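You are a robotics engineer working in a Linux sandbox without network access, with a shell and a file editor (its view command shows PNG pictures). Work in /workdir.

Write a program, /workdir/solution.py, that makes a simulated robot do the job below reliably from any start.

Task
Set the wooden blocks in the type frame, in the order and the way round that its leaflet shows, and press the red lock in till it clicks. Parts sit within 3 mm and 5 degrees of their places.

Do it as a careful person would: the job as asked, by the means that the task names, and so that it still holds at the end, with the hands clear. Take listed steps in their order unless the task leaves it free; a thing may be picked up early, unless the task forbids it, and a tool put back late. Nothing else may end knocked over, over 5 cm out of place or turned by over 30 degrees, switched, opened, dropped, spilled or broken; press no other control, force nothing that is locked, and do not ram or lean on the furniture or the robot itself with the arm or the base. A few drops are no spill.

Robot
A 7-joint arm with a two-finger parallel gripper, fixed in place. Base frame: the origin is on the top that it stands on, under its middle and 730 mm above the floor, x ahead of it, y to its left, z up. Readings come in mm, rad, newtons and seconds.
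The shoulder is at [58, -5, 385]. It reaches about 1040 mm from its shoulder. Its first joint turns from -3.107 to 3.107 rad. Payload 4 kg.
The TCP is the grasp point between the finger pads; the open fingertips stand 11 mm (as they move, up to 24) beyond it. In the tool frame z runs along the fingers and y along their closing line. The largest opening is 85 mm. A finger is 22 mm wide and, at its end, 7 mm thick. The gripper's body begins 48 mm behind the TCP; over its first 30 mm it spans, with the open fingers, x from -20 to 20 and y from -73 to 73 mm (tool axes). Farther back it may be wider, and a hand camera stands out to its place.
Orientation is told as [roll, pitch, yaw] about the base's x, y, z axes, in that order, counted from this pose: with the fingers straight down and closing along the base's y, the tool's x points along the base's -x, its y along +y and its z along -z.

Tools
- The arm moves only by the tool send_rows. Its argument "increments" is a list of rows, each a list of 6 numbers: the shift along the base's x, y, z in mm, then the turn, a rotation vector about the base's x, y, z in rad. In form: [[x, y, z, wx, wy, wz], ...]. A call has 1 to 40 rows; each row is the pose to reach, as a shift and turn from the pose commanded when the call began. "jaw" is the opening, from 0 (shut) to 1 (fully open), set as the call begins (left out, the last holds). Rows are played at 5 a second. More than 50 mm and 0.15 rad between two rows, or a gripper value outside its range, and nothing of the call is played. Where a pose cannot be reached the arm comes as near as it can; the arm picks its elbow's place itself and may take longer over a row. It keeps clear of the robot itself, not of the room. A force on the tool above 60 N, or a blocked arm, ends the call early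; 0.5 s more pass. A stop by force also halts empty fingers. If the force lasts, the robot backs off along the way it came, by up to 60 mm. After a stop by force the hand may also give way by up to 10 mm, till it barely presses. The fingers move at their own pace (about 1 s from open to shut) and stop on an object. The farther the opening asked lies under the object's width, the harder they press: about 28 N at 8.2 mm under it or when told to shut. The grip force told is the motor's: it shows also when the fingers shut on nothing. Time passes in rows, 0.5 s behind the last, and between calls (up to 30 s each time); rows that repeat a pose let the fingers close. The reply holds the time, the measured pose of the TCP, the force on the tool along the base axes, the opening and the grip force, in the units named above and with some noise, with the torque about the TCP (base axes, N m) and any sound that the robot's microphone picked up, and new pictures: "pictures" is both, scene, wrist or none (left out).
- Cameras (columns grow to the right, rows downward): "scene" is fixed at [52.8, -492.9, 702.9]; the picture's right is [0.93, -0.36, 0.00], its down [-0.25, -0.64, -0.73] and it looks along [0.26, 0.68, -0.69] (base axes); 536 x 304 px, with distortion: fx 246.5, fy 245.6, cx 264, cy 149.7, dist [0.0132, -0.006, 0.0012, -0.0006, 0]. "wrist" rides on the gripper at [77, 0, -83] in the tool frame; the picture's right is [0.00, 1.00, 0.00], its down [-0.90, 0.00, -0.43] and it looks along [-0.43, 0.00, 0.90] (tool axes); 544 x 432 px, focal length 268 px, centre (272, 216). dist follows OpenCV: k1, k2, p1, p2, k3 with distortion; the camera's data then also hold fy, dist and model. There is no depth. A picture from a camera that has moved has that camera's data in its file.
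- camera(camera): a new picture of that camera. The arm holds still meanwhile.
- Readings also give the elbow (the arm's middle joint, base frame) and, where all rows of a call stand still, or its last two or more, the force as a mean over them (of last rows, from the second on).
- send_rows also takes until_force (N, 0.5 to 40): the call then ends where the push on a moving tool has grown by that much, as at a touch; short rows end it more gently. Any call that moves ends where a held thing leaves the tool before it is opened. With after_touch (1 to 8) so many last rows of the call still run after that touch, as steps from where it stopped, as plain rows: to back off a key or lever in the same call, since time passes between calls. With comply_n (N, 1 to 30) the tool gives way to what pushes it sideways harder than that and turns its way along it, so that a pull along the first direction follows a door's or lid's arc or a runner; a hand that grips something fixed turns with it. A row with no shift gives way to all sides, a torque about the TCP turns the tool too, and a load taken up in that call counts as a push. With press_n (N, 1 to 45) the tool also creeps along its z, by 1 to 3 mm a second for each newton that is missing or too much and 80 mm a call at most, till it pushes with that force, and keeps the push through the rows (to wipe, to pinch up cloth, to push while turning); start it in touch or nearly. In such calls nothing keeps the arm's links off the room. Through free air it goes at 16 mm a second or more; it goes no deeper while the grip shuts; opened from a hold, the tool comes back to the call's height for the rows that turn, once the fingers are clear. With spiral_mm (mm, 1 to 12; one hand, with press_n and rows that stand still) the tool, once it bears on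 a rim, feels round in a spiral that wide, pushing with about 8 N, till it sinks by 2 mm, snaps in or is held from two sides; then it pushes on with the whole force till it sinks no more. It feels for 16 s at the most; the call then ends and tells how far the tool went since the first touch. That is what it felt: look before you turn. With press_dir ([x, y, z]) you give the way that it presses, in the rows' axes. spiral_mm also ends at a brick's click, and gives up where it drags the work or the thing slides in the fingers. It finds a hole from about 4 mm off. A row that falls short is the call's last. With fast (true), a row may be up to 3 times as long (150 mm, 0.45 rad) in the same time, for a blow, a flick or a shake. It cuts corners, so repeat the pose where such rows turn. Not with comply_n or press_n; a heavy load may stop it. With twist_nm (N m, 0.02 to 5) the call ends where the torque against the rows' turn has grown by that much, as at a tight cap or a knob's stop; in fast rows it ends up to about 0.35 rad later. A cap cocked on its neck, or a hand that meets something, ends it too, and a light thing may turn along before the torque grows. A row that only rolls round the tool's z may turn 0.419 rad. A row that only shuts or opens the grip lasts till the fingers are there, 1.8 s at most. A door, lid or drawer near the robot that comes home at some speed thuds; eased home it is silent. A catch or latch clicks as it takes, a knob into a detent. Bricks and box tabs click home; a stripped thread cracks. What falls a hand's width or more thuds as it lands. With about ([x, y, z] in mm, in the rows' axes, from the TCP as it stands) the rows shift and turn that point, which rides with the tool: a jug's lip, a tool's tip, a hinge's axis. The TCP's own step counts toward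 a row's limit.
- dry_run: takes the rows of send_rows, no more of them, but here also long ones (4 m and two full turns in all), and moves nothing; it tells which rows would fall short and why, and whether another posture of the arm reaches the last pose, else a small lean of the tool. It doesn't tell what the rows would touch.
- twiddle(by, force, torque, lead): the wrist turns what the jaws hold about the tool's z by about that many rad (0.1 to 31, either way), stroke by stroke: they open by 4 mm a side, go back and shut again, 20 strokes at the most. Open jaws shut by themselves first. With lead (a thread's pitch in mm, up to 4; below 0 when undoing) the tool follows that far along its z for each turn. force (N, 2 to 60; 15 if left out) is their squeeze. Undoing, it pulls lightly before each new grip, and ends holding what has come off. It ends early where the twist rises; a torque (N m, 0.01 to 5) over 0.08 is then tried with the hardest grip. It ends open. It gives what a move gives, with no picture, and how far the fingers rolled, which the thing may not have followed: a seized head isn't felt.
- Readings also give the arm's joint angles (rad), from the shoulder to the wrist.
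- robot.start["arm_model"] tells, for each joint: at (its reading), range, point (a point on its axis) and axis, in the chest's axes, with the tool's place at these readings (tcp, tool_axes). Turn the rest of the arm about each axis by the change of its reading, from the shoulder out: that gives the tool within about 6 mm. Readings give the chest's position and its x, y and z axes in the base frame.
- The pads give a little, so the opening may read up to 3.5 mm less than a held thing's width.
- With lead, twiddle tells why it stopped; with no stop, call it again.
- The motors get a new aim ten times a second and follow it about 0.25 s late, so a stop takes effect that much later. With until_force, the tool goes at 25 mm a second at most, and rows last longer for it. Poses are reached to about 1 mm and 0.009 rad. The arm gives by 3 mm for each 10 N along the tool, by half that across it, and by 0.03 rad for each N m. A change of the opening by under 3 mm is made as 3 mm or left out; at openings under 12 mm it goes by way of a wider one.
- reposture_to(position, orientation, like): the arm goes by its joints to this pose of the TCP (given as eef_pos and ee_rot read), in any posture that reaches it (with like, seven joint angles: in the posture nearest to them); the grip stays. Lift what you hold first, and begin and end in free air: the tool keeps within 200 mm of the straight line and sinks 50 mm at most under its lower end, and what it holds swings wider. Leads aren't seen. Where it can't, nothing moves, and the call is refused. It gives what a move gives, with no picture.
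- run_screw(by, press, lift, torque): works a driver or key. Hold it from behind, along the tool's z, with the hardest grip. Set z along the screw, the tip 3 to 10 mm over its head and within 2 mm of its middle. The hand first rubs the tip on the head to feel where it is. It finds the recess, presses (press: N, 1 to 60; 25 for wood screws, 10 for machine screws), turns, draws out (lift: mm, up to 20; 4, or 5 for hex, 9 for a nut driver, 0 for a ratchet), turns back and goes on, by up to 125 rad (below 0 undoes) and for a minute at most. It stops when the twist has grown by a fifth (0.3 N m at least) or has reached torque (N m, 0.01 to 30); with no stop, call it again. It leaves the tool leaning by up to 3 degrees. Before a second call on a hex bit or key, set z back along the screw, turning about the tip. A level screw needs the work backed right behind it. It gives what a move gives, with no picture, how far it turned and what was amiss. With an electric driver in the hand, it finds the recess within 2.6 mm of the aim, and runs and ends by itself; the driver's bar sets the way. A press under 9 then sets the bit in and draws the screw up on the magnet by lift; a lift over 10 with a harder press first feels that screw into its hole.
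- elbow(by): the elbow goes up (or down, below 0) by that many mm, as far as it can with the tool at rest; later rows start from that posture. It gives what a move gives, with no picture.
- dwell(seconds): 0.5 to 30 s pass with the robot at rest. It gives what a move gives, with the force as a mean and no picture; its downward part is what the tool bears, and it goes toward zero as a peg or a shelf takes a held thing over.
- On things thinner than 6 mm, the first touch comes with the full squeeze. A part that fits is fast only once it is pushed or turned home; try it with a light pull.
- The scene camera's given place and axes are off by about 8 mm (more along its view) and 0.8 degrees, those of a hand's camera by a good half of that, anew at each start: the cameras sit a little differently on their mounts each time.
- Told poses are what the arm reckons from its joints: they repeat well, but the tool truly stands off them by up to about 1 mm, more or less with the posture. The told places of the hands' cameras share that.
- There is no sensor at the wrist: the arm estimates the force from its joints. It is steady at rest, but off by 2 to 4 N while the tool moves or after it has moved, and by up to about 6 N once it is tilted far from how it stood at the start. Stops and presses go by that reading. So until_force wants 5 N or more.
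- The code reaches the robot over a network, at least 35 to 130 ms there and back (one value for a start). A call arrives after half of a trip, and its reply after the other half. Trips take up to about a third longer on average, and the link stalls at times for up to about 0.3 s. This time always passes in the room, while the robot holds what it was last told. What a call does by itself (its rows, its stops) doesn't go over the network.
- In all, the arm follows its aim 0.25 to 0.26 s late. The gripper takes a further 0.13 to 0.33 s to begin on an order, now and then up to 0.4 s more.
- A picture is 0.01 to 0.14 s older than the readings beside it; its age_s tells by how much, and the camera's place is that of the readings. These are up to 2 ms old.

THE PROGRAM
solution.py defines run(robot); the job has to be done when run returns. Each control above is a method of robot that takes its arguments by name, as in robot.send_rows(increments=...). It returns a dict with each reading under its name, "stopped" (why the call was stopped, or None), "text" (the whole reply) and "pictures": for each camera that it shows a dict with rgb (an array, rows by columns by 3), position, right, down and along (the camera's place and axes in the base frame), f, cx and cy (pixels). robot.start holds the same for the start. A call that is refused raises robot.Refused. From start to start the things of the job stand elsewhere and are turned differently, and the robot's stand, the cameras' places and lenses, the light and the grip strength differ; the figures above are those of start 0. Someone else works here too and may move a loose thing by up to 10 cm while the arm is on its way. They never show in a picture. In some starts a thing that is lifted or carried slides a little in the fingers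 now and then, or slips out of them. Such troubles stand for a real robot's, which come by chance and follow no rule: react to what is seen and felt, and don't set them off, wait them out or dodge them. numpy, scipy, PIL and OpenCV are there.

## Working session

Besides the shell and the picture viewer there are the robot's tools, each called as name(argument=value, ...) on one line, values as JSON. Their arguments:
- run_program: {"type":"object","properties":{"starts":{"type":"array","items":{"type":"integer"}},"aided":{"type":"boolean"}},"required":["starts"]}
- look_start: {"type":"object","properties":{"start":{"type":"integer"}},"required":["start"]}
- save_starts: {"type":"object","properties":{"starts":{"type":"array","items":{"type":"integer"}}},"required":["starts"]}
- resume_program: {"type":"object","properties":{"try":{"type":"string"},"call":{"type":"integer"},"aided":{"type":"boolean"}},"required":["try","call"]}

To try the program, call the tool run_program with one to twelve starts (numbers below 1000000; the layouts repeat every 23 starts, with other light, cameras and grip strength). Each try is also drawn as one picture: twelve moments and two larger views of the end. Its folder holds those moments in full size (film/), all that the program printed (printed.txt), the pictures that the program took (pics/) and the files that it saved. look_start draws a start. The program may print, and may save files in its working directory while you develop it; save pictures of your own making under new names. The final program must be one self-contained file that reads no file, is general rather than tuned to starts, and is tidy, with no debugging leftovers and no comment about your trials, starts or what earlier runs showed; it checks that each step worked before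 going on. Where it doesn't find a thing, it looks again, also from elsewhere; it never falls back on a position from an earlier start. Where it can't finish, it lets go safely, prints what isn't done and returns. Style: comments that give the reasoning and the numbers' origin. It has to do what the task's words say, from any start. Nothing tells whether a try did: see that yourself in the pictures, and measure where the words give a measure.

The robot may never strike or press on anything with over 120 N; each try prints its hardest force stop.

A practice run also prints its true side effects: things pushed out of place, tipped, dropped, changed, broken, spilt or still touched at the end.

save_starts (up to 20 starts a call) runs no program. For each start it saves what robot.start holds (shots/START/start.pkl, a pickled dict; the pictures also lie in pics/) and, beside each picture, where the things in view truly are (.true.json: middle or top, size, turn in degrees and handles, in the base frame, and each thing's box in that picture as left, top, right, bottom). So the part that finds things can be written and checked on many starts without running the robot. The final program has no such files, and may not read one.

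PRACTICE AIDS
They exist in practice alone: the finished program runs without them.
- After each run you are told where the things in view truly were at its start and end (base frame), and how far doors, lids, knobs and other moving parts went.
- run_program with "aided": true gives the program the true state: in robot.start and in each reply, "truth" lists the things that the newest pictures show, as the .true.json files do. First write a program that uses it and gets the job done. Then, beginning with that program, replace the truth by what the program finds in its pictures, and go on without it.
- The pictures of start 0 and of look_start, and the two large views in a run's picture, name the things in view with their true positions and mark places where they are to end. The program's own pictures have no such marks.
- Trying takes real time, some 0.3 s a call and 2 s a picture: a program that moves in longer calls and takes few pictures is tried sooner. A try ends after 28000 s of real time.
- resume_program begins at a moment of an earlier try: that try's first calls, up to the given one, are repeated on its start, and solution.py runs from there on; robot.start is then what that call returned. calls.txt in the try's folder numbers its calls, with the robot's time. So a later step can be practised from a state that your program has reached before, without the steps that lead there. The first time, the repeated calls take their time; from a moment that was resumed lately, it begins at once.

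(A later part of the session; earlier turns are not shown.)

```bash
cd /workdir; cat src/c_parts.py src/d_arm.py
```

```text
# ---------------------------------------------------------------- finding the parts

def correlate(window, template):
    return cv2.matchTemplate(window, template, cv2.TM_CCORR)


class Patch:
    """A square of a view round a point, against which likenesses of parts are slid.

    The camera smears colour but keeps brightness sharp.  So colour tells a part's
    silhouette, and green, in which black and pink ink are both dark, tells its glyph.
    """

    PITCH = 1.25    # mm to a patch pixel: a letter's 7.5 mm stroke is six pixels wide
    BORDER = 3      # pixels of bare ground expected round a part

    def __init__(self, view, classes, point, radius):
        self.view = view
        depth = max(40.0, (point - view.eye) @ view.pose[:3, 2])
        self.zoom = depth / view.focal[0] / self.PITCH
        n = int(radius / self.PITCH)
        self.corner = view.project(point) - n / self.zoom
        grid = np.dstack(np.meshgrid(np.arange(2 * n), np.arange(2 * n))) / self.zoom + self.corner
        self.classes = sample(self.split(classes), grid)
        self.seen = self.classes.sum(axis=2)
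        self.green = sample(view.rgb[..., 1], grid) / 255

    @staticmethod
    def split(classes):
        return np.eye(4, 3, dtype=np.float32)[classes]

    def match(self, part, T, slide, glyph=1.0):
        """Slide the part's likeness by up to that many mm; gives the best score (to 1) and pose.

        glyph is the credit for the printing face if it is turned away and can't be checked.
        """
        def pixels(points):
            return (self.view.project(points) - self.corner) * self.zoom

        corners = apply(T, part.corners)
        outline = hull(pixels(corners))
        low = np.floor(outline.min(axis=0)).astype(int) - self.BORDER
        size = np.ceil(outline.max(axis=0)).astype(int) + self.BORDER + 1 - low
        n = int(slide / self.PITCH)
        first, last = np.maximum(low - n, 0), np.clip(low + size + n, 0, len(self.seen))
        if np.any(last - first < size):
            return 0.0, T
        window = np.s_[first[1]:last[1], first[0]:last[0]]
        seen, green = self.seen[window], self.green[window]
        drawn = np.full(size[::-1], UNKNOWN, np.uint8)
        cv2.polylines(drawn, [np.round((outline - low) * 16).astype(np.int32)], True, NEUTRAL,
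                      2 * self.BORDER - 1, shift=4)
        fill(drawn, [outline - low], part.colour)
        if part.glyph and unit(apply(inverse(T), self.view.eye) - BODY / 2 * Z)[2] > 0.2:
            face, ink = np.zeros((2, *drawn.shape), np.uint8)
            fill(face, [hull(pixels(corners[1::2])) - low], 1)
            face = cv2.erode(face, np.ones((2, 2), np.uint8), anchor=(1, 1))
            for height in (0, RELIEF):
                fill(ink, [pixels(apply(T, g + height * Z)) - low for g in part.glyph], 1)
            drawn[ink > 0] = part.ink
            glyph = self.ink_contrast(seen, green, np.float32(face), np.float32(ink & face))
        expected = np.float32(drawn != UNKNOWN)
        # A part may be hidden by a third at no loss.
        silhouette = (correlate(self.classes[window], self.split(drawn))
                      / np.maximum(correlate(seen, expected), 0.67 * expected.sum()))
        score = silhouette * (0.4 + 0.6 * glyph)
        row, column = np.unravel_index(score.argmax(), score.shape)
        by = (first + (column, row) - low) / self.zoom
        middle = self.view.on_level(self.view.project(T[:3, 3]) + by, T[2, 3])
        return float(score[row, column]), shifted(T, middle - T[:3, 3])

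    @staticmethod
    def ink_contrast(seen, green, face, ink):
        """The correlation of ink with darkness over the visible pixels of the face."""
        n = correlate(seen, face) + 1
        inked, mean = correlate(seen, ink) / n, correlate(seen * green, face) / n
        variance = np.maximum(correlate(seen * green ** 2, face) / n - mean ** 2, 1e-4)
        return (inked * mean - correlate(seen * green, ink) / n) / np.sqrt(
            variance * np.maximum(inked * (1 - inked), 0.1))


def climb(match, part, T, slide, axes=(Z,)):
    """Improve a match by turning the part about these axes, in steps of 0.1 and then 0.04 rad."""
    best = match(part, T, slide)
    for step in (0.1, 0.04):
        for _ in range(10):
            start = best
            for sign, axis in itertools.product((1, -1), axes):
                tried = match(part, turned(best[1], sign * step * axis), 4)
                if tried[0] > best[0] + 0.001:
                    best = tried
            if best is start:
                break
    return best


def without(view, known):
    """The view's classes, with the parts at these poses blanked out."""
    classes = view.classes.copy()
    for part, T in known.items():
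        fill(classes, [hull(view.project(apply(T, CUBE * (part.half + (0.7, 0.7, 1.5)))))], UNKNOWN)
    return classes


def blobs(view, classes):
    """Coloured patches of a part's size or a few parts', as (middle, radius, ruddy share)."""
    coloured = ((classes == WOOD) | (classes == RUDDY)).astype(np.uint8)
    joined = cv2.morphologyEx(coloured, cv2.MORPH_CLOSE, np.ones((5, 5), np.uint8))
    count, labels = cv2.connectedComponents(cv2.morphologyEx(joined, cv2.MORPH_OPEN, np.ones((3, 3))))
    for label in range(1, count):
        rows, columns = np.nonzero(labels == label)
        if len(rows) < 40:
            continue
        outline = np.array([view.on_level(uv, BODY / 2) for uv in hull(np.c_[columns, rows])])
        middle = (outline.min(axis=0) + outline.max(axis=0)) / 2
        radius = np.linalg.norm(outline - middle, axis=1).max()
        # The smallest face, the end of the I, has 400 square mm.
        if (cv2.contourArea(np.float32(outline[:, :2])) > 380 and radius < 110
                and view.shows(outline).any()):
            yield middle, radius, np.mean(classes[rows, columns] == RUDDY)


def could_be(part, ruddy):
    """Whether a blob with this share of pink or red can hold the part."""
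    if part is LOCK:
        return ruddy > 0.25
    return ruddy < 0.8 and (part.ink != RUDDY or ruddy > 0.02)


UPRIGHT = np.eye(4)
ON_EDGE = [pose(turn=sign * np.pi / 2 * axis) for axis in (Y, X) for sign in (1, -1)]
FACE_DOWN = pose(turn=np.pi * X)
MATCHED = 0.6       # right matches score 0.7 to 0.9; another letter of like width scores below them
ANYHOW = (5, 5, 5, 0.2, 0.2, 0.2)       # the spread of a part that may lie raised and tilted


def resting(part, xy, yaw, way=UPRIGHT):
    """The pose of a part that lies on the bench, turned over by way."""
    return flat(*xy, -part.lowest(way), yaw) @ way


def levelled(part, T):
    """The pose flat on the bench or the channel's floor that T is close to, else None."""
    axis = np.abs(T[2, :3]).argmax()
    lean = np.cross(T[:3, axis] * np.sign(T[2, axis]), Z)
    level = turned(T, unit(lean) * np.arcsin(np.linalg.norm(lean)))
    drop = min(part.lowest(level), part.lowest(level) - FLOOR, key=abs)
    return shifted(level, -drop * Z) if np.linalg.norm(lean) < 0.07 and drop < 2.5 else None


def hole_agrees(view, part, T, blockers):
    """Whether the view bears out which way up the lock lies: only its underside has a dark hole."""
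    for normal in (Z, X, -X, -Z) if part is LOCK else ():
        points = apply(T, normal * part.half + np.outer((-12, -2, 0, 2, 12), Y))
        if (unit(view.eye - points[2]) @ T[:3, :3] @ normal > 0.4
                and view.shows(points, blockers).all()):
            grey = sample(view.grey, view.project(points))
            # The hole is darker than the face by about 1.3 in log brightness.
            if (min(grey[0], grey[4]) - grey[1:4].min() > 0.4) != (normal[2] < 0):
                return False
    return True


def sightings(view, parts, known, plausible):
    """Every good match of these parts, upright, to the view's blobs, as (score, pose, part)."""
    classes, found = without(view, known), []
    for middle, radius, ruddy in blobs(view, classes):
        if not plausible(middle):
            continue
        patch = Patch(view, classes, middle, radius + 55)
        for part in (p for p in parts if could_be(p, ruddy)):
            tried = [patch.match(part, resting(part, middle[:2], yaw), max(10, radius - 20))
                     for yaw in np.arange(0, np.pi * (2 - part.either_way), np.pi / 10)]
            for score, T in sorted(tried, key=lambda t: -t[0])[:2]:
                if score > MATCHED - 0.1:
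                    found.append((*climb(patch.match, part, T, 8), part))
    return found


def in_sight(view, part, T, known):
    """Whether most of a part's upper side shows in the view."""
    corners = apply(T, part.corners)
    top = corners[np.argsort(corners[:, 2])[4:]]
    points = np.vstack([k * top + (1 - k) * top.mean(axis=0) for k in (0.2, 0.5, 0.7, 0.9)])
    others = [p.box(U) for p, U in known.items() if p is not part]
    return view.shows(points + RELIEF * Z, others).mean() > 0.75


def rematch(view, part, T, slide, known):
    """Score and pose of a part near where it is believed to be; None if the view doesn't show it."""
    if not in_sight(view, part, T, known):
        return None
    classes = without(view, {p: U for p, U in known.items() if p is not part})
    return climb(Patch(view, classes, T[:3, 3], slide + 55).match, part, T, slide)


def seek(views, parts, known, plausible):
    """Poses of those of the parts that the views show upright on the bench."""
    found = [s for view in views if parts for s in sightings(view, parts, known, plausible)]
    rated = []
    for _, T, part in sorted(found, key=lambda s: -s[0]):
        if not any(p is part and gap(T, U)[0] < 20 and gap(T, U)[1] < 0.3 for _, U, p in rated):
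            scores = [m[0] for m in (rematch(v, part, T, 16, known) for v in views) if m]
            # The added middling score makes a match count for more the more views bear it out.
            rated.append((np.mean(scores + [MATCHED]), T, part))
    poses = {}
    for score, T, part in sorted(rated, key=lambda s: -s[0]):
        if score > MATCHED + 0.01 and part not in poses and all(
                gap(T, U)[0] > 18 for U in poses.values()):
            poses[part] = T
    return poses


def seek_fallen(views, part, point, known, blockers):
    """The merit and pose of a part that lies anyhow near a point, in views from several sides."""
    patches = [Patch(view, without(view, known), point, 100) for view in views]

    def match(part, T, slide):
        """Match in each view, and put the part where the lines of sight meet."""
        scores, A, b = [], 1e-3 * np.eye(3), np.zeros(3)
        for patch in patches:
            score, U = patch.match(part, T, slide, 0.5 if part.glyph else 1.0)
            sight = unit(U[:3, 3] - patch.view.eye)
            across = score * (np.eye(3) - np.outer(sight, sight))
            scores, A, b = scores + [score], A + across, b + across @ (U[:3, 3] - T[:3, 3])
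        return np.mean(scores), shifted(T, np.linalg.solve(A, b))

    rated = []
    for way in (UPRIGHT, *ON_EDGE, FACE_DOWN):
        tried = [match(part, resting(part, point[:2], yaw, way), 35)
                 for yaw in np.arange(0, np.pi * (2 - part.either_way), np.pi / 10)]
        for _, T in sorted(tried, key=lambda t: -t[0])[:3]:
            T, support = fit_pose(views, part, climb(match, part, T, 10, (Z, X, Y))[1], ANYHOW, blockers)
            sure = (all(hole_agrees(view, part, T, blockers) for view in views)
                    and min(box.distance(apply(T, 0.6 * part.body)).min() for box in blockers) > -3)
            rated.append((sure * support * match(part, T, 2)[0], T))
    return max(rated, key=lambda r: r[0])


# ---------------------------------------------------------------- calibrating the camera

def edges_alone(view, thing, T, slide):
    """A thing's edges as one view has them, within slide mm of the pose; None if it isn't there."""
    if thing is FrameShape:
        T = snap([view], thing, T, slide, slide)
    else:
        score, T = rematch(view, thing, T, slide, {}) or (0, T)
        if score < MATCHED:
            return None
    T, support = fit_pose([view], thing, T, (3, 3, 3, 0.01, 0.01, 0.1), reaches=(2, 2))
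    return find_edges(view, thing, T, 1.5) if support > KEEP else None


def calibrate(views, things, mount, slide):
    """Fit the camera's true seat on the hand, and the poses of things on the bench, to the views.

    Till then the views disagree, by up to slide mm, so each finds the edges for itself.
    Gives the correction to the told camera pose, the poses, and whether the edges bear them out.
    """
    found = {(v, thing): edges_alone(v, thing, T, slide) for v in views for thing, T in things.items()}
    found = {key: edges for key, edges in found.items() if edges}
    if len(found) < 6:                          # too few to fix the camera's six unknowns
        return mount, things, False
    x = np.r_[mount[:3, 3], turn_of(mount), np.zeros(3 * len(things) + 3 * len(views))]
    # The seat is told to be off by about 5 mm and 0.5 degrees; each pose of the arm adds a little.
    spread = np.array([5] * 3 + [0.008] * 3 + [20, 20, 0.2] * len(things) + [0.3] * 3 * len(views))

    def unpack(x):
        mount, triples = pose(x[:3], x[3:6]), x[6:].reshape(-1, 3)
        poses = {thing: T @ flat(dx, dy, 0, yaw)
                 for (thing, T), (dx, dy, yaw) in zip(things.items(), triples)}
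        return mount, poses, {v: shifted(v.told @ mount, by) for v, by in zip(views, triples[len(things):])}

    def misfit(x):
        _, poses, cameras = unpack(x)
        return np.concatenate([np.sum((v.project(apply(poses[thing], p), cameras[v]) - uv) * n, axis=1)
                               for (v, thing), (p, uv, n, _) in found.items()])

    for scale in (1, 0.5):
        x, rest = solve(misfit, x, spread, scale)
    mount, poses, cameras = unpack(x)
    for view in views:
        view.pose = cameras[view]
    note('calibrate', len(found), np.mean(np.abs(rest) < 1), mount[:3, 3], turn_of(mount) * 1e3)
    return mount, poses, np.mean(np.abs(rest) < 1) > BELIEVE

# ---------------------------------------------------------------- the arm

DOWN = np.diag([1.0, -1.0, -1.0, 1.0])          # fingers down, camera toward +x
TOLD_ZERO = np.diag([-1.0, 1.0, -1.0])          # the tool's axes at roll, pitch and yaw 0


class Stuck(Exception):
    """The job can't go on."""


class Arm:
    """Moves the tool and keeps the readings."""

    def __init__(self, robot):
        self.robot = robot
        self.read(robot.start)
        self.aim = self.tool.copy()             # the commanded pose, from which rows count
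        self.mount = np.eye(4)                  # from the camera's told pose to its true one
        self.bumps = 0                          # journeys that ended in a touch
        # The camera's told place and the tool's differ by a steady shift of a millimetre or so.
        self.offset = robot.start["pictures"]["wrist"]["position"] - apply(self.tool, CAMERA)
        model = robot.start["arm_model"]
        joints = np.array(model["point"]) + robot.start["chest position"]
        self.shoulder = np.append(joints[0, :2], joints[1, 2])
        self.upper, self.fore = np.linalg.norm(np.diff(joints[[1, 3, 5]], axis=0), axis=1)
        self.hand = np.linalg.norm(np.subtract(model["tcp"], model["point"][5]))
        self.bend_limit, self.wrist_limit = model["range"][3][1], model["range"][5][1]

    def read(self, reply):
        self.reply = reply
        self.tool = pose(reply["eef_pos"])
        self.tool[:3, :3] = Rotation.from_euler("xyz", reply["ee_rot"]).as_matrix() @ TOLD_ZERO
        self.opening, self.joints = reply["width"], reply["joint angles"]

    def look(self):
        """A new picture of the hand camera."""
        return self.view(self.robot.camera(camera="wrist"))

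    def view(self, reply):
        picture = dict(reply["pictures"]["wrist"])
        picture["position"] = picture["position"] - self.offset
        return View(picture, self.mount, self.tool, self.opening)

    def follow(self, poses, **options):
        """Play the poses as rows.  True if the last was reached with nothing in the way."""
        for first in range(0, len(poses), 40):
            part = poses[first:first + 40]
            rows = [[*(T[:3, 3] - self.aim[:3, 3]), *turn_of(T @ inverse(self.aim))] for T in part]
            self.read(self.robot.send_rows(increments=np.array(rows).tolist(), **options))
            if self.reply["stopped"] or "out of reach" in self.reply["text"]:
                self.aim = self.tool.copy()
                return False
            # Readings scatter by half a millimetre round the commanded pose; leaning a
            # little toward them removes what a stop has left wrong in the belief.
            self.aim = blend(part[-1], self.tool, 0.25)
        return True

    def journey(self, poses, **options):
        """Follow a way through free air, in stretches with an eye on the elbow.

        The arm swings its elbow sideways as the hand rolls, by some 70 mm in 12 rows, and three
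        times as fast while the hand leans.  Left alone, that adds up till it meets the wall
        or the leaflet, so it is put back on top from 90 mm on.
        """
        rows = 12 if max(tilt_of(T @ DOWN) for T in poses) < 0.4 else 4
        for stretch in np.array_split(poses, -(-len(poses) // rows)):
            wrist = self.tool[:3, 3] - self.hand * self.tool[:3, 2]
            across = unit(np.cross(Z, wrist - self.shoulder))
            if abs((self.reply["elbow"] - self.shoulder) @ across) > 90:
                self.read(self.robot.elbow(by=200))
            if not self.follow(stretch, **options):
                self.bumps += bool(self.reply["stopped"]) and "left the tool" not in self.reply["text"]
                if self.bumps > 3:
                    raise Stuck("something that isn't seen is in the arm's way")
                return False
        return True

    def straight(self, goal, step=30.0, **options):
        """Go there along a line, by step mm a row (five rows a second)."""
        distance, angle = gap(self.aim, goal)
        n = int(max(distance / step, angle / 0.1)) + 1
        return self.follow([blend(self.aim, goal, (i + 1) / n) for i in range(n)], **options)

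    def feel(self, goal, step, force):
        """Go there in short steps, but stop at a touch of that force.  True if nothing was met."""
        self.aim = blend(self.aim, self.tool, 0.5)
        return self.straight(goal, step, until_force=force)

    def spiral(self, radius, force):
        """Bear down and feel round for a hole."""
        self.follow([self.aim] * 5, press_n=force, press_dir=[0, 0, -1], spiral_mm=radius)
        self.aim = self.tool.copy()

    def grip(self, opening):
        """Open or shut the fingers; the single row lasts till they are there."""
        self.follow([self.aim], jaw=float(np.clip(opening / 85, 0, 1)))

    def polar(self, T):
        """A tool pose as bearing, radius and height about the first joint, roll and tilt.

        The roll is the camera's heading counted from outward, close to the last joint's angle.
        The tilt is about the outward and the sideways axis.
        """
        x, y = T[:2, 3] - self.shoulder[:2]
        bearing = np.arctan2(y, x)
        upright = pose(turn=-bearing * Z) @ T @ DOWN
        tilt = unit(np.cross(Z, upright[:3, 2])) * tilt_of(upright)
        return np.array([bearing, np.hypot(x, y), T[2, 3], yaw_of(pose(turn=-tilt) @ upright), *tilt[:2]])

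    def from_polar(self, p):
        point = self.shoulder[:2] + p[1] * np.array([np.cos(p[0]), np.sin(p[0])])
        return flat(*point, p[2], p[0]) @ pose(turn=(p[4], p[5], 0)) @ pose(turn=p[3] * Z) @ DOWN

    def here(self):
        """The polar form of the present pose, with the roll on the side where the wrist is."""
        p = self.polar(self.aim)
        if abs(p[3]) > 2.6 and p[3] * self.joints[6] < 0:
            p[3] -= np.sign(p[3]) * 2 * np.pi
        return p

    def sweep(self, stations, step):
        """Rows through polar stations: they go round the base and never across the wrist's stop."""
        poses = []
        for a, b in zip(stations, stations[1:]):
            d = b - a
            length = np.linalg.norm((d[0] * max(a[1], b[1]), d[1], d[2]))
            turn = abs(d[0] + d[3]) + abs(d[3]) * max(np.hypot(*a[4:]), np.hypot(*b[4:])) + np.hypot(*d[4:])
            n = int(max(length / step, turn / 0.135)) + 1       # a row may turn by 0.15
            poses += [self.from_polar(a + d * (i + 1) / n) for i in range(n)]
        return poses

    def twist(self):
        """The last joint's angle less the roll: near 0, but near half a turn once the wrist has turned over.

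        It can turn over where the hand passes through the line of the forearm.
        """
        return self.joints[6] - self.here()[3]

    def reposture(self):
        """Keep the tool's pose, but go by joints to the plain posture, with the arm in one plane."""
        bearing, _, _, roll, _, _ = self.here()
        try:
            self.read(self.robot.reposture_to(position=self.reply["eef_pos"],
                                              orientation=self.reply["ee_rot"],
                                              like=[bearing, 0.5, 0, 2.4, 0, 0.25, roll]))
        except self.robot.Refused:
            return False
        self.aim = self.tool.copy()
        return True

    def posture(self, T):
        """The arm at a tool pose, with its elbow on top.

        Gives its bearing, the upper arm's lean, the elbow's bend, and the hand's direction in
        the forearm's axes (x inward, y sideways, z along it).
        """
        x, y, z = way = T[:3, 3] - self.hand * T[:3, 2] - self.shoulder
        d, bearing = np.linalg.norm(way), np.arctan2(y, x)
        bend = np.arccos(np.clip((d * d - self.upper ** 2 - self.fore ** 2)
                                 / (2 * self.upper * self.fore), -1, 1))
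        lean = np.arccos(z / d) - np.arctan2(self.fore * np.sin(bend), self.upper + self.fore * np.cos(bend))
        forearm = pose(turn=bearing * Z) @ pose(turn=(lean + bend) * Y)
        return bearing, lean, bend, T[:3, 2] @ forearm[:3, :3]

    def slack(self, T):
        """How far the joints stay from their stops at this tool pose, in rad."""
        bearing, lean, bend, hand = self.posture(T)
        # Near full stretch (a bend under 0.3) the arm has little say over its tool.
        slack = min(self.bend_limit - bend, bend - 0.3, self.wrist_limit - np.arccos(np.clip(hand[2], -1, 1)))
        # The robot's mast stands behind its left shoulder: the farther the arm turns that way,
        # the more the upper arm has to lean forward to keep the elbow off the mast's head.
        return min(slack, lean - np.clip(0.5 * bearing - 0.08, 0, 0.45))

    def strain(self, T):
        """How far the hand leans sideways while it points out beyond the line of the forearm.

        Rather than turn its wrist over for that, the arm swings its elbow out, by some 400 mm a rad.
        """
        inward, sideways, _ = self.posture(T)[3]
        return abs(sideways) * (inward < 0.15)

    def reaches(self, T, spare=0.0):
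        """Whether the arm can hold this tool pose with so many rad to spare."""
        inward, sideways, _ = self.posture(T)[3]
        roll = self.polar(T)[3]
        # The forearm twists to lean the hand sideways, and the last joint has to undo that.
        last = roll + np.arctan2(sideways, inward) * (inward >= 0.15)
        # Beyond a roll of 2.5 the arm swings its elbow far out to spare that joint.
        return self.slack(T) > 0.03 + spare and abs(roll) < 2.5 - spare and abs(last) < 2.8 - spare


def blend(A, B, share):
    """The pose that share of the way from A to B."""
    T = pose(turn=share * turn_of(B @ inverse(A))) @ A
    T[:3, 3] = A[:3, 3] + share * (B[:3, 3] - A[:3, 3])
    return T
```

```bash
cd /workdir; cat src/e_plan.py
```

```text
# ---------------------------------------------------------------- planning

CARRY = 42.0        # height of a carried part's underside: 10 over the row, and no far fall
ENTRY = 6.0         # a part goes down this far right of the row, then slides up to it
TIGHTEST = -2.5     # the least clearance ever accepted; it lies within the stand's 3 mm to spare


def slot(part):
    """A part's place in the frame's axes.

    The row has 2.8 mm of slack.  The blocks use half of it, so that the lock goes in freely.
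    """
    i = PARTS.index(part)
    x = -INNER[0] + sum(p.width + 0.15 for p in PARTS[:i]) + 0.3 + part.width / 2
    return pose((PIN_X if part is LOCK else x, 0, FLOOR + BODY / 2))


def raised(tool, part, G):
    """The tool pose above this one at which a part, sitting at G in the hand, is at carrying height."""
    return shifted(tool, max(20.0, CARRY - part.lowest(tool @ G)) * Z)


def off_stand(tool):
    """How far the hand, as it lets go of a part in the row, stays from the robot's stand."""
    return min(thing.distance(apply(tool, hand_points(LENGTH + 8))).min() for thing in STAND)


class Grip:
    """How the fingers take a part.

    G is the held part's pose in the tool's axes; until the fingers have turned it square, it is loose.
    """

    def __init__(self, part, G, loose, spare, cost):
        self.part, self.G, self.loose, self.cost = part, G, loose, cost
        self.axis = int(np.abs(G[1, :3]).argmax())
        self.span = int(2 * part.half[self.axis])
        self.opening = self.span + spare

    def height(self, way):
        """How far the hand stays off the bench when it sets the part down this way up."""
        tool = resting(self.part, (0, 0), 0, way) @ inverse(self.G)
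        return apply(tool, hand_points(self.span))[:, 2].min()

    def above(self, place):
        """The tool pose that holds the part at carrying height over a pose."""
        return raised(place @ inverse(self.G), self.part, self.G)

    def load(self):
        """Points of the shut hand and of the part in it."""
        return np.vstack([hand_points(self.span), apply(self.G, self.part.body)])


def grips(part, T, axes, leans, shifts, depths, spares, skew=0.0):
    """Ways to take a part that lies at T between two of its faces.

    The fingers close along one of the part's axes, lean about it, are shifted sideways,
    reach to a depth below the part's middle, open by a spare beyond its width, and may come askew.
    """
    found = []
    for axis, sign, lean, depth in itertools.product(axes, (1, -1), leans, depths):
        closing = sign * T[:3, axis]
        if abs(closing[2]) > 0.6:               # any steeper, and one finger lies under the part
            continue
        down = unit(closing * closing[2] - Z)
        square = pose(T[:3, 3])
        square[:3, :3] = np.c_[np.cross(closing, down), closing, down]
        tip = tip_reach(2 * part.half[axis] - 2)
        pad = loft(2, (-10, 10, 0, 0, tip - 1), (-10, 10, 0, 0, tip - 31))      # 4 square mm a point
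        leaning = apply(pose(turn=-lean * Y), pad)
        # The pad's lowest corner goes to that depth below the part's middle, and the patch
        # where it touches the part is centred on it.
        sink = depth - leaning[:, 2].max() - np.cos(lean) - abs(np.sin(lean))
        touching = leaning[:, 2] + sink > -np.abs(down @ T[:3, :3]) @ part.half
        for shift, spare in itertools.product(shifts, spares) if touching.any() else ():
            hand = pose((-leaning[touching, 0].mean(), 0, sink), -lean * Y)
            G, loose = (inverse(square @ flat(shift, 0, 0, turn) @ hand) @ T for turn in (0, skew))
            area = 4 * np.all(np.abs(apply(inverse(G), pad)) < part.half, axis=1).sum()
            # The hand's lean when it sets the part down, upright or else on an edge.
            later = abs(np.arccos(np.clip(-G[2, 2], -1, 1)) - np.pi / 2 * (T[2, 2] < -0.7))
            # A square, centred, deep grip with wide fingers is the safest.
            cost = (20 * max(abs(lean), later) + 0.5 * abs(shift) + 0.6 * (14 - spare)
                    - 0.3 * depth + 0.1 * max(0, 180 - area) + 100 * abs(skew))
            if area > 70:                       # square mm; about a third of the usual hold
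                found.append(Grip(part, G, loose, spare, cost))
    return found


def row_grips(part, T):
    """Grips with which the part can go into the channel.

    They take it by its ends and stop 1 mm above its middle: that is 1.5 above the rim.
    A part that lies aslant in the frame may leave room only for a shallower grip.
    """
    return grips(part, T, axes=(1,), leans=np.arange(-0.36, 0.4, 0.12),
                 shifts=(0, -2.5, 2.5, -5, 5, -9, 9), depths=(-1, -4), spares=(14, 8))


def bench_grips(part, T, ways, askew=False):
    """Grips with which the part can be left on the bench, one of these ways up.

    In a tight corner the fingers may also come askew at the long sides, opened the wider for it.
    """
    any_way = functools.partial(grips, part, T, depths=(7, 4, -1, -5, -12),
                                leans=np.arange(-1.2 if T[2, 2] < 0.7 else -0.75, 0.8, 0.15),
                                shifts=(0, -4, 4, -8, 8, -12, 12, -17, 17, -22, 22))
    found = any_way(axes=(0, 1), spares=(14, 7))
    for skew in (-0.66, -0.33, 0.33, 0.66) if askew else ():
        found += any_way(axes=(0,), spares=(30,), skew=skew)
    return [grip for grip in found if max(map(grip.height, ways)) > 3]


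def stages(T):
    """The ways up in which to leave a part that lies at T, the better first; at last the present one.

    One that lies on its face needs two quarter turns, with a new grip between them.
    """
    return ([UPRIGHT], ON_EDGE, [FACE_DOWN])[:2 - round(T[2, 2])][-2:]


class Room:
    """What is known of the bench, and the search for ways through it."""

    def __init__(self, arm):
        self.arm = arm
        self.frame, self.leaflet, self.leftmost = None, None, None
        self.fixed, self.screens = STAND, [OVERHANG]
        self.parts = {}                         # the pose of each part whose place is known
        self.seated = {}                        # those set in the channel: how far right of their slots

    def furnish(self, frame, leaflet):
        self.frame, self.leaflet, self.screens = frame, leaflet, [OVERHANG, Leaflet.box(leaflet)]
        # Beside the job's 80 cm of bench lie other jobs' low things, and their leaflets behind.
        self.fixed = STAND + FrameShape.boxes(frame) + [
            Leaflet.box(leaflet), Box(frame, (-900, 430, 0), (900, 600, 900)),
            Box(frame, (400, -130, 0), (500, 130, 28)), Box(frame, (500, -240, 0), (900, 430, 45)),
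            Box(frame, (-900, -240, 0), (-420, 430, 45)),
            Box(frame, (460, 160, 0), (900, 430, 270)), Box(frame, (-900, 160, 0), (-460, 430, 270))]
        # The upright hand works in the channel from this x on.
        self.leftmost = max((x + 5 for x in range(-125, 50, 5)
                             if off_stand(frame @ pose((x, 0, RIM + tip_reach(LENGTH))) @ DOWN) < 10),
                            default=-INNER[0])

    def short(self, part):
        """How far right of its slot a part stands in the channel, or will be left there.

        Where the stand bars the hand from a slot, the parts that follow push it the rest of the way.
        """
        return self.seated.get(part, max(0, self.leftmost - slot(part)[0, 3]))

    def berth(self, part):
        return shifted(slot(part), self.short(part) * X)

    def push(self, part):
        """How far a part has to push the row on its way to its berth."""
        return max(0, min(self.seated.values(), default=0) - self.short(part))

    def seat(self, part):
        """Record that a part has been slid to its berth, with those before it pushed along."""
        self.seated = {p: min(self.short(p), self.short(part)) for p in (*self.seated, part)}
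        self.parts.update({p: self.frame @ self.berth(p) for p in (*self.parts, part) if p in self.seated})

    def at_berth(self, part, T):
        """Whether a pose is the part's berth, by the task's 3 mm and 5 degrees.

        Along the row 4 mm will do, as each part pushes the one before it home.
        """
        off = inverse(self.frame @ self.berth(part)) @ T
        return np.all(np.abs(off[:3, 3]) < (4, 3, 3)) and any(
            gap(off, pose(turn=k * np.pi * Z))[1] < np.radians(5) for k in range(1 + part.either_way))

    def in_row(self, part):
        return part in self.seated and part in self.parts and self.at_berth(part, self.parts[part])

    def due(self):
        return next((p for p in BLOCKS if not self.in_row(p)), LOCK)

    def on_frame(self, part):
        return np.all(np.abs(apply(inverse(self.frame), self.parts[part][:3, 3])[:2]) < np.add(PLATE, 12))

    def enter(self, part, T, frame):
        """Record a part's pose from a picture that has the frame at this pose.

        In the row, the channel tells it better than the picture.
        """
        placed = part in self.seated and self.at_berth(part, self.frame @ inverse(frame) @ T)
        self.parts[part] = self.frame @ self.berth(part) if placed else T

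    def in_the_way(self):
        """A later part that has to leave the frame before the due one can go in, else None."""
        due = self.due()
        later = [p for p in PARTS[PARTS.index(due) + 1:] if p in self.parts and self.on_frame(p)]
        # While the part is merely out of sight, those that stand in their places stay.
        return max((p for p in later if due in self.parts or not self.in_row(p)), default=None,
                   key=lambda p: (round(self.parts[p][2, 3]), PARTS.index(p)))

    def neighbours(self, part):
        """The loose parts within the hand's width of a part, the nearest first."""
        apart = {p: gap(T, self.parts[part])[0] for p, T in self.parts.items()}
        return sorted((p for p in apart if 0 < apart[p] < 90 and not self.in_row(p)), key=apart.get)

    def clearance(self, tool, points, but=None):
        """The least distance of points, given in the tool's axes, from anything."""
        points = apply(tool, points)
        things = self.fixed + [p.box(T) for p, T in self.parts.items() if p is not but]
        return min(points[:, 2].min(), *(thing.distance(points).min() for thing in things))

    def lane(self, tool, grip, opening):
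        """The least clearance of the hand, shut and open, on its way down to a part and back."""
        top = raised(tool, grip.part, grip.G)
        if not (self.arm.reaches(tool) and self.arm.reaches(top)):
            return -np.inf
        least = np.inf
        for share, width in ((0, opening), (0, grip.span), (0.3, opening), (1, opening)):
            least = min(least, self.clearance(blend(tool, top, share), hand_points(width), grip.part))
            if least < TIGHTEST:
                break
        return least

    def takes(self, candidates, T, daring=False):
        """Those of the grips that the hand can reach at a part's pose, the best first.

        When daring, it may spend the margins round things and swing the elbow out.
        """
        rated = []
        for grip in sorted(candidates, key=lambda g: g.cost):
            tool = T @ inverse(grip.loose)
            strain = self.arm.strain(tool)
            room = self.lane(tool, grip, grip.opening) if daring or strain < 0.2 else -np.inf
            if room > (TIGHTEST if daring else 1.0):
                awkward = 2 * max(0, abs(self.arm.polar(tool)[3]) - 1.8) + 50 * strain
                rated.append((grip.cost + np.interp(room, (TIGHTEST, 1, 4), (90, 9, 0)) + awkward, grip))
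            # No grip further down the list can beat one that is cheaper than its bare cost.
            while rated and min(c for c, _ in rated) <= grip.cost + 1e-6:
                rated.sort(key=lambda r: r[0])
                yield rated.pop(0)[1]
        yield from (grip for _, grip in sorted(rated, key=lambda r: r[0]))

    def way_in(self, grip, spare=0.0):
        """The part's pose at its berth if this grip can set it there, else None."""
        place, back = self.frame @ self.berth(grip.part), self.push(grip.part) * self.frame[:3, 0]
        tools = [place @ pose(turn=k * np.pi * Z) @ inverse(grip.G) for k in range(1 + grip.part.either_way)]
        tools = [T for T in tools if grip.axis == 1 and self.arm.reaches(T, spare) and off_stand(T) > 3
                 and self.lane(shifted(T, back), grip, grip.span + 8) > 0.4]
        return min(tools, key=lambda T: abs(self.arm.polar(T)[3])) @ grip.G if tools else None

    def spots(self, part, near):
        """Free spots on the bench for a part; first those near a pose that let the hand turn."""
        spots = apply(self.frame, [(x, y, 0) for x in range(-320, 321, 20) for y in range(-180, 181, 20)])
        things = self.fixed + [p.box(T) for p, T in self.parts.items() if p is not part]
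        low, high = (np.min([thing.distance(spots + z * Z) for thing in things], axis=0) for z in (5, 150))
        bearing, radius = np.array([self.arm.polar(pose(spot) @ DOWN)[:2] for spot in spots]).T
        # The hand's camera, 150 above the bench, swings round at 110.
        cost = np.linalg.norm(spots - near[:3, 3], axis=1) + 5 * np.maximum(0, 110 - high)
        # Room for the part's half diagonal and a finger, within easy reach and short of the mast.
        free = (low > 55) & (radius > 280) & (radius < 620) & (np.abs(bearing) < 2)
        return spots[free][np.argsort(cost[free])][:120:4]

    def ways_down(self, grip, near, ways):
        """Poses on the bench, one of these ways up, at which this grip can leave its part.

        A part that is due has to lie so that the next grip brings it a step further.
        """
        part, turns = grip.part, np.pi / 4 * np.array([0, 1, -1, 2, -2, 3, -3, 4])
        for way in (way for way in ways if grip.height(way) > 1):
            lying, room = resting(part, (0, 0), 0, way), min(3, grip.height(way) - 0.5)
            onward = [] if way is UPRIGHT else bench_grips(part, lying, stages(lying)[0])
            for spot, turn in itertools.product(self.spots(part, near), turns):
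                T = flat(*spot, yaw_of(self.frame) + turn) @ lying
                tool = T @ inverse(grip.G)
                if self.arm.strain(tool) < 0.15 and self.lane(tool, grip, grip.span + 14) > room and (
                        part is not self.due() or any(self.takes(onward, T))
                        or way is UPRIGHT and self.straight_in(part, T)):
                    yield T

    def straight_in(self, part, T):
        """A grip that takes the part from this pose into the row, else None."""
        able = self.takes(row_grips(part, T), T)
        # The part may come to sit in the fingers up to 0.03 rad otherwise than planned.
        return next((grip for grip in able if self.way_in(grip, spare=0.03) is not None), None)

    def plan(self, part, daring=False):
        """The grip to take a part with: one that leads into the row, else one to set it down afresh."""
        T = self.parts[part]
        grip = self.straight_in(part, T) if part is self.due() and T[2, 2] > 0.7 else None
        if grip:
            return grip
        if part is self.due() and all(self.way_in(g, 0.03) is None for g in row_grips(part, slot(part))):
            raise Stuck(f"the hand can't get at the place of the {part.name}")
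        askew = daring and abs(T[2, 1]) < 0.3   # a part that stands on end would jam
        for ways in stages(T):
            for grip in self.takes(bench_grips(part, T, ways, askew), T, daring):
                if next(self.ways_down(grip, T, ways), None) is not None:
                    return grip
        return None

    def ways(self, start, end):
        """Lists of polar stations: the direct way, then ways by a hub where the wrist turns."""
        yield [start, end]
        low, high = sorted((start[0], end[0]))
        top = max(start[2], end[2])
        hubs = itertools.product(np.linspace(low - 0.4, high + 0.4, int((high - low) / 0.2) + 5),
                                 range(250, 651, 80), {top, top + 50, top + 100, max(top, 310)})

        def length(hub):
            at = [self.arm.from_polar([*p[:3], 0, 0, 0])[:3, 3] for p in (start, hub, end)]
            return np.linalg.norm(np.diff(at, axis=0), axis=1).sum() + 2 * hub[2]

        for hub in sorted(hubs, key=length):
            yield [start, np.r_[hub, start[3:]], np.r_[hub, end[3:]], end]

    def route(self, goal, points):
        """Rows to the goal that keep these points of the hand clear of things, or None."""
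        arm = self.arm
        start, end = arm.here(), arm.polar(goal)
        ends = [(T, self.clearance(T, points) - 1) for T in (arm.aim, goal)]
        slack = min(0.01, arm.slack(arm.aim) - 0.01)

        def free(T):
            """8 mm of room is asked, but less near an end of the way that lies in a tight spot."""
            room = min(8.0, *(there + gap(T, end)[0] / 25 for end, there in ends))
            return arm.slack(T) > slack and self.clearance(T, points) > room

        def first_free(ways):
            swept = (arm.sweep(way, 30) for way in ways)
            return next((poses for poses in swept if all(map(free, poses))), None)

        def beside(p):
            """The roomiest station that a short, free shift leads to from this one."""
            steps = itertools.product(range(-60, 61, 20), range(-60, 61, 20), (0, 30))
            near = [p + (along / p[1], out, up, -along / p[1], 0, 0) for along, out, up in steps]
            near.sort(key=lambda q: -self.clearance(arm.from_polar(q), points))
            return next((q for q in near if all(map(free, arm.sweep([p, q], 10)))), p)

        # From a tight spot the hand may first have to back out, and so too edge into one.
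        return first_free(self.ways(start, end)) or first_free(
            [start, *way, end] for way in self.ways(beside(start), beside(end)))

    def unwind(self, points, **options):
        """Turn the wrist back to its plain posture.  True if that was done.

        It swings the hand by up to 200 mm, the least where that is nearly in line with the
        forearm: low and close to the base.  There, a spot far from the leaflet is taken.
        """
        arm = self.arm
        roll = np.clip(-arm.twist(), -2, 2)     # the last joint near its middle
        # Farther left than 1.2 rad, the elbow would meet the mast.
        spots = [arm.from_polar([bearing, 280, 140, roll, 0, 0]) for bearing in np.linspace(-1.5, 1.2, 10)]

        def cost(T):
            room = Leaflet.box(self.leaflet).distance(apply(T, points)).min()
            return gap(T, arm.aim)[0] / 10 - min(200, room)

        for spot in sorted(filter(arm.reaches, spots), key=cost)[:3]:
            poses = self.route(spot, points)
            if poses is not None and not arm.journey(poses, **options):
                return False
            if poses is not None and arm.reposture():
                note('UNWOUND', arm.joints)
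                return True
        return False

    def travel(self, goal, points, **options):
        """Go there with these points of the hand clear of things.  True if the hand arrives."""
        arm = self.arm
        # With the wrist turned over, the last joint may run out on the way.
        if self.leaflet is not None and abs(arm.twist()) > 1.3 and abs(arm.polar(goal)[3] + arm.twist()) > 2.7:
            if not self.unwind(points, **options) and arm.reply["stopped"]:
                return False
        poses = self.route(goal, points)
        return poses is not None and arm.journey(poses, **options)

    def go(self, goal, opening):
        """Take the empty hand there, opening it on the way."""
        return self.travel(goal, hand_points(opening), jaw=opening / 85)
```

```bash
cd /workdir; sed -n 1,290p src/f_job.py
```

```text
# ---------------------------------------------------------------- looking

HIGH, LOW = 290.0, 170.0        # heights to look from; at the first the fingers clear the leaflet
# The stretch of bench on which the parts can lie, in the frame's axes.
CELLS = np.array([(x, y, BODY) for x in range(-380, 381, 40) for y in range(-220, 261, 40)], float)


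class Scout:
    """Takes the hand camera about and keeps the room's record of where things are."""

    def __init__(self, robot, arm, room):
        self.robot, self.arm, self.room, self.parts = robot, arm, room, room.parts
        self.first_view, self.first_tool = arm.view(robot.start), arm.tool

    def look(self):
        view = self.arm.look()
        view.screens = self.room.screens
        return view

    def rolls(self, *rolls):
        """These rolls of the hand or their opposites, whichever begin on the side where it is."""
        return np.copysign(1, self.arm.here()[3]) * np.array(rolls)

    def look_at(self, frame, points, weights, rolls, heights, across=(-200, -100, 0, 100, 200)):
        """Take a picture from where the most of these points show, near ones counting most."""
        arm, rated = self.arm, []
        sight = copy.copy(self.first_view)
        sight.screens = self.room.screens
        for x, y, z, roll in itertools.product(range(-320, 321, 80), across, heights, rolls):
            tool = arm.from_polar([*arm.polar(frame @ pose((x, y, z)))[:3], roll, 0, 0])
            if arm.reaches(tool) and self.room.clearance(tool, hand_points(85)) > 15:
                sight.pose = tool @ inverse(self.first_tool) @ self.first_view.pose
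                # A point counts in full up to 1.3 times the camera's height away.
                near = 1.3 * sight.eye[2] / np.linalg.norm(points - sight.eye, axis=1)
                worth = weights * np.minimum(1, near ** 3) * sight.shows(points)
                rated.append((worth.sum() / np.sqrt(z), tool))
        for _, tool in sorted(rated, key=lambda r: -r[0]):
            if self.room.go(tool, 85):
                return self.look()
        raise Stuck("there is no free place to look from")

    def survey(self):
        """Find the frame, the leaflet and the parts, and calibrate the camera on them."""
        arm = self.arm
        pictures = [View(self.robot.start["pictures"]["scene"]), self.first_view]
        start = arm.here()
        # Out to where the arm is clear of its mast at the looking height.
        arm.follow(arm.sweep([start, np.r_[start[0], max(start[1], 470), HIGH, start[3:]]], 30))
        for _ in range(3):
            guess = max(map(spot_frame, pictures), key=lambda s: s[0])[1]
            # The guess may be half a turn out, so both sides count alike.
            cells, views = apply(guess, CELLS - 20 * Y), []
            weights = np.exp(-np.sum(((CELLS - 20 * Y) / (400, 220, np.inf)) ** 2, axis=1))
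            for roll in self.rolls(1.7, 0, -1.7):
                views.append(self.look_at(guess, cells, weights, [roll], [HIGH], range(-100, 101, 50)))
                weights[views[-1].shows(cells)] *= 0.6
            if self.take_stock(views, guess) and self.refine(views):
                return
            self.parts.clear()
            pictures = views + [View(self.robot.camera(camera="scene")["pictures"]["scene"])]
        raise Stuck("the type frame was not found")

    def refine(self, views):
        """Pin down the camera and the frame with nearer views, two over each end of the frame.

        Turning the hand tells where the camera sits on it; only moving it far tells its heading.
        """
        frame = self.room.frame
        points = np.array([apply(frame, (x, 0, RIM)) for x in (-150, -75, 0, 75, 150)]
                          + [T[:3, 3] for T in self.parts.values()])
        weights = np.r_[np.full(5, 3.0), np.ones(len(self.parts))]
        along = np.clip(apply(inverse(frame), points)[:, 0] / 150, -1.3, 1.3)
        near = [self.look_at(frame, points, weights * 10 ** (end * along), [roll], [LOW])
                for end, roll in zip((1, -1, -1, 1), self.rolls(1.5, 1.5, -1.5, -1.5))]
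        return self.fit_all(views + near)

    def take_stock(self, views, guess):
        """Make out the bench in the first views.  False if the frame isn't where it was guessed."""
        def plausible(point):
            return np.all(np.abs(apply(inverse(guess), point)[:2]) < (385, 280))

        # Till the camera is calibrated the views disagree by some 15 mm.  The blocks serve
        # to begin with, as their edges are far stronger than the frame's.
        self.arm.mount, parts, sound = calibrate(views, seek(views, PARTS, {}, plausible),
                                                 self.arm.mount, 16)
        if not sound:
            return False
        frame, support = fit_pose(views, FrameShape, snap(views, FrameShape, guess, 30, 30),
                                  on_bench(3, 0.02), reaches=(2, 1.5))
        right, left = (brass_at(views, apply(frame, (x, 0, PIN_TOP - 2))) for x in (PIN_X, -PIN_X))
        note('stock', len(parts), support, right, left)
        # The pin tells the frame's two ends apart, so it has to show at one of them alone.
        if support < KEEP or abs(right - left) < 0.15:
            return False
        frame = frame @ pose(turn=np.pi * (left > right) * Z)
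        self.room.furnish(frame, self.leaflet_in(views, frame))
        # What was taken for a part may have been one of the leaflet's drawings.
        for view in views:
            view.screens = self.room.screens
        for part, T in parts.items():
            scores = [m[0] for m in (rematch(v, part, T, 4, parts) for v in views) if m]
            if scores and np.mean(scores) > MATCHED:
                self.parts[part] = T
        self.parts.update(seek(views, self.missing(), self.parts, self.plausible))
        return self.fit_all(views)

    def leaflet_in(self, views, frame):
        """The leaflet's pose; further views are added while these show too little of it."""
        behind = apply(frame, CELLS[CELLS[:, 1] > 40])
        score, leaflet = find_leaflet(views, frame)
        # A foot in full view scores over 0.9, other straight steps on the bench about 0.45.
        for roll in self.rolls(1.7, 0, -1.7):
            if score < 0.9:
                weights = 0.3 ** np.sum([view.shows(behind) for view in views], axis=0)
                views.append(self.look_at(frame, behind, weights, [roll], [HIGH]))
                score, leaflet = find_leaflet(views, frame)
            note('leaflet', score, (inverse(frame) @ leaflet)[:2, 3])
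        if score < 0.5:
            raise Stuck("the leaflet was not found")
        return leaflet

    def fit_all(self, views):
        """Fit camera, frame and parts together.  True if the edges bear it out."""
        self.arm.mount, poses, sound = calibrate(views, {**self.parts, FrameShape: self.room.frame},
                                                 self.arm.mount, 8)
        self.room.furnish(poses.pop(FrameShape), self.room.leaflet)
        self.parts.update(poses)
        note('fit_all', self.room.frame[:2, 3], np.degrees(yaw_of(self.room.frame)), [p.name for p in self.missing()])
        return sound

    def plausible(self, point):
        """Whether a point lies on this job's stretch of the bench, short of the things beside it."""
        x, y, _ = apply(inverse(self.room.frame), point)
        return -250 < y < 330 and abs(x) < (395 if abs(y) < 140 else 460)

    def missing(self):
        return [part for part in PARTS if part not in self.parts]

    def blockers(self, part):
        """What may hide a part's edges: the frame's rim and the other parts."""
        return FrameShape.boxes(self.room.frame)[:4] + [
            p.box(T) for p, T in self.parts.items() if p is not part]

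    def fit(self, view, part, T):
        """A part's pose by its edges, and the share of them that fit."""
        blockers, fits = self.blockers(part), []
        # The lock is nearly square across, so each of its long sides is tried as the upper one.
        for k in range(4 if part is LOCK and not self.room.at_berth(part, T) else 1):
            U = T @ pose(turn=k * np.pi / 2 * Y)
            if levelled(part, U) is None:
                U, support = fit_pose([view], part, U, (3, 3, 1, 0.03, 0.03, 0.1), blockers)
            # One picture tells height poorly, so a part that seems to lie flat is taken to lie flat.
            if levelled(part, U) is not None:
                U, support = fit_pose([view], part, levelled(part, U), on_bench(3, 0.1), blockers)
            fits.append((U, support * hole_agrees(view, part, U, blockers)))
        T, support = max(fits, key=lambda f: f[1] + 0.1 * (f is fits[0]))
        note('fit', part.name, ['%.2f' % f[1] for f in fits], T[:3, 3], np.degrees(yaw_of(T)), np.degrees(tilt_of(T)), apply(inverse(self.room.frame @ self.room.berth(part)), T[:3, 3]) if self.room.at_berth(part, T) else '')
        return T, support

    def frame_in(self, view, others=()):
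        """The frame's pose as this picture has it; the known one if too little of it shows.

        Arm and camera together may misplace it by 4 mm, but also all else in the same picture.
        """
        frame = self.room.frame
        blockers = [p.box(T) for p, T in self.parts.items()] + list(others)
        best = (frame, KEEP)
        for along, across in itertools.product((0, 2.5, -2.5), (0, 2, -2, 4, -4, 6, -6)):
            T, support = fit_pose([view], FrameShape, frame @ pose((along, across, 0)),
                                  (0.3, 1, 0.01, 1e-4, 1e-4, 0.005), blockers, (3, 2, 1.5), frame)
            # Only the frame's ends tell a shift along it, so that has to be clearly better.
            if support > best[1] + (0.06 if along else 0.01):
                best = (T, support)
        note('frame %.2f' % best[1], (inverse(frame) @ best[0])[:3, 3], turn_of(inverse(frame) @ best[0]) * 1e3)
        return best[0]

    def can_judge(self, view, part):
        """Whether a known part is in sight, and so near that a pixel spans about a millimetre."""
        T = self.parts[part]
        return np.linalg.norm(T[:3, 3] - view.eye) < 300 and in_sight(view, part, T, self.parts)

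    def update(self, view):
        """Bring the record up to date with a picture taken with the hand empty."""
        room = self.room
        frame = self.frame_in(view) if room.seated else room.frame
        for part, T in list(self.parts.items()):
            if not self.can_judge(view, part):
                continue
            # In the row a part has no silhouette of its own, and its edges alone vouch for it.
            score, *starts = ((1, frame @ room.berth(part)) if room.in_row(part)
                              else (*rematch(view, part, T, 8, self.parts), T))
            T, support = max((self.fit(view, part, U) for U in starts), key=lambda f: f[1])
            if support < KEEP or score < MATCHED and support < 0.8:
                note('   FORGET', part.name, score, support)
                del self.parts[part]
            else:
                room.enter(part, T, frame)
        for part, T in seek([view], self.missing(), self.parts, self.plausible).items():
            T, support = self.fit(view, part, T)
            # One that seems to lie partly inside something else in truth leans on it.
            if support > BELIEVE and room.clearance(T, part.body * (1, 1, 0.6)) > -2:
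                note('   FOUND', part.name)
                room.enter(part, T, frame)
        for part in [p for p in self.missing() if p in room.seated]:
            place = frame @ room.berth(part)
            if in_sight(view, part, place, self.parts) and view.share(
                    apply(place, (0, 22, BODY / 2)), part.colour) > 0.5:
                T, support = self.fit(view, part, place)
                if support > BELIEVE:
                    note('   FOUND in row', part.name)
                    room.enter(part, T, frame)

    def proofread(self):
        """Look over the whole row once more, as it can't be mended once the lock is in."""
        unseen = BLOCKS
        for _ in range(3):
            if unseen and self.room.due() is LOCK:
                points = np.vstack([apply(self.parts[p], p.corners) for p in unseen])
                view = self.look_at(self.room.frame, points, 1, (-2, -1, 0, 1, 2), [LOW - 40])
                unseen = [p for p in unseen if not self.can_judge(view, p)]
                note('PROOFREAD unseen', [p.name for p in unseen])
                self.update(view)

    def recognise(self, view, part):
        """Make sure from near which part lies where this one is believed, and which way round."""
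        T = self.parts.pop(part)
        rated = [(rematch(view, p, T @ pose(turn=k * np.pi * Z), 8, self.parts), p) for p in PARTS
                 for k in range(2 - p.either_way) if not self.room.in_row(p)]
        rated = sorted((r for r in rated if r[0] and r[0][0] > MATCHED), key=lambda r: -r[0][0])
        note('recognise', [(p.name, round(m[0], 2)) for m, p in rated[:3]])
        if rated and (rated[0][1] is not part or gap(rated[0][0][1], T)[1] > 1):
            (_, T), part = rated[0]
            note('   MISTAKEN', part.name)
            T = self.fit(view, part, T)[0]
        self.parts[part] = T

    def examine(self, point):
        """Look from three sides at a patch that no known part explains: one may have fallen there."""
        around = point + CUBE * (35, 35, 10)
        views = [self.look_at(self.room.frame, around, 1, [roll], [LOW], range(-240, 241, 60))
                 for roll in self.rolls(2.0, 0, -2.0)]
        sought = self.missing()
        for view in views:
            self.update(view)
        # What a single picture made of the patch is now put to the test of all three.
        for part in sought:
            if part in self.parts and not self.room.in_row(part) and np.linalg.norm(
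                    self.parts[part][:3, 3] - point) < 30:
                del self.parts[part]
        views = [view for view in views if view.shows(around).mean() > 0.6]
        while len(views) > 1 and self.missing():
            # The row is not blanked out, as the part may lie on top of it.
            loose = {p: T for p, T in self.parts.items() if not self.room.in_row(p)}
            (merit, T), part = max(((seek_fallen(views, p, point, loose, self.blockers(p)), p)
                                    for p in self.missing()), key=lambda r: r[0][0])
            note('EXAMINE', point, len(views), part.name, merit, T[:3, 3], T[2, :3], part.lowest(T))
            if merit < 0.35:                    # about KEEP times MATCHED
                return
            self.room.enter(part, T if levelled(part, T) is None else levelled(part, T), self.room.frame)

    def search(self, part, near):
        """Look over the bench, first round a point, till the part is found or one that may cover it."""
        room, examined = self.room, []
        cells = apply(room.frame, CELLS)
        weights = 1 + 20 * np.exp(-(np.linalg.norm(cells - near, axis=1) / 130) ** 2)
        weights *= np.min([thing.distance(cells) for thing in room.fixed], axis=0) > 0
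        for look in range(10):
            view = self.look_at(room.frame, cells, weights, (-2, -1, 0, 1, 2), (LOW, HIGH))
            self.update(view)
            strays = [b[0] for b in blobs(view, without(view, self.parts)) if self.plausible(b[0])]
            # On top of the row a part makes no patch of its own.
            if look == 3:
                strays += [T[:3, 3] for p, T in self.parts.items() if room.in_row(p)]
            for point in sorted(strays, key=lambda p: np.linalg.norm(p - near)):
                if part not in self.parts and sum(np.linalg.norm(point - p) < 30 for p in examined) < 2:
                    examined.append(point)
                    self.examine(point)
            if part in self.parts or room.in_the_way():
                return
            weights[view.shows(cells)] *= 0.05
        raise Stuck(f"the {part.name} was not found")


# ---------------------------------------------------------------- the job

class Job:
    """Moves the parts, one at a time, and checks each move by the fingers' opening and by sight."""
```

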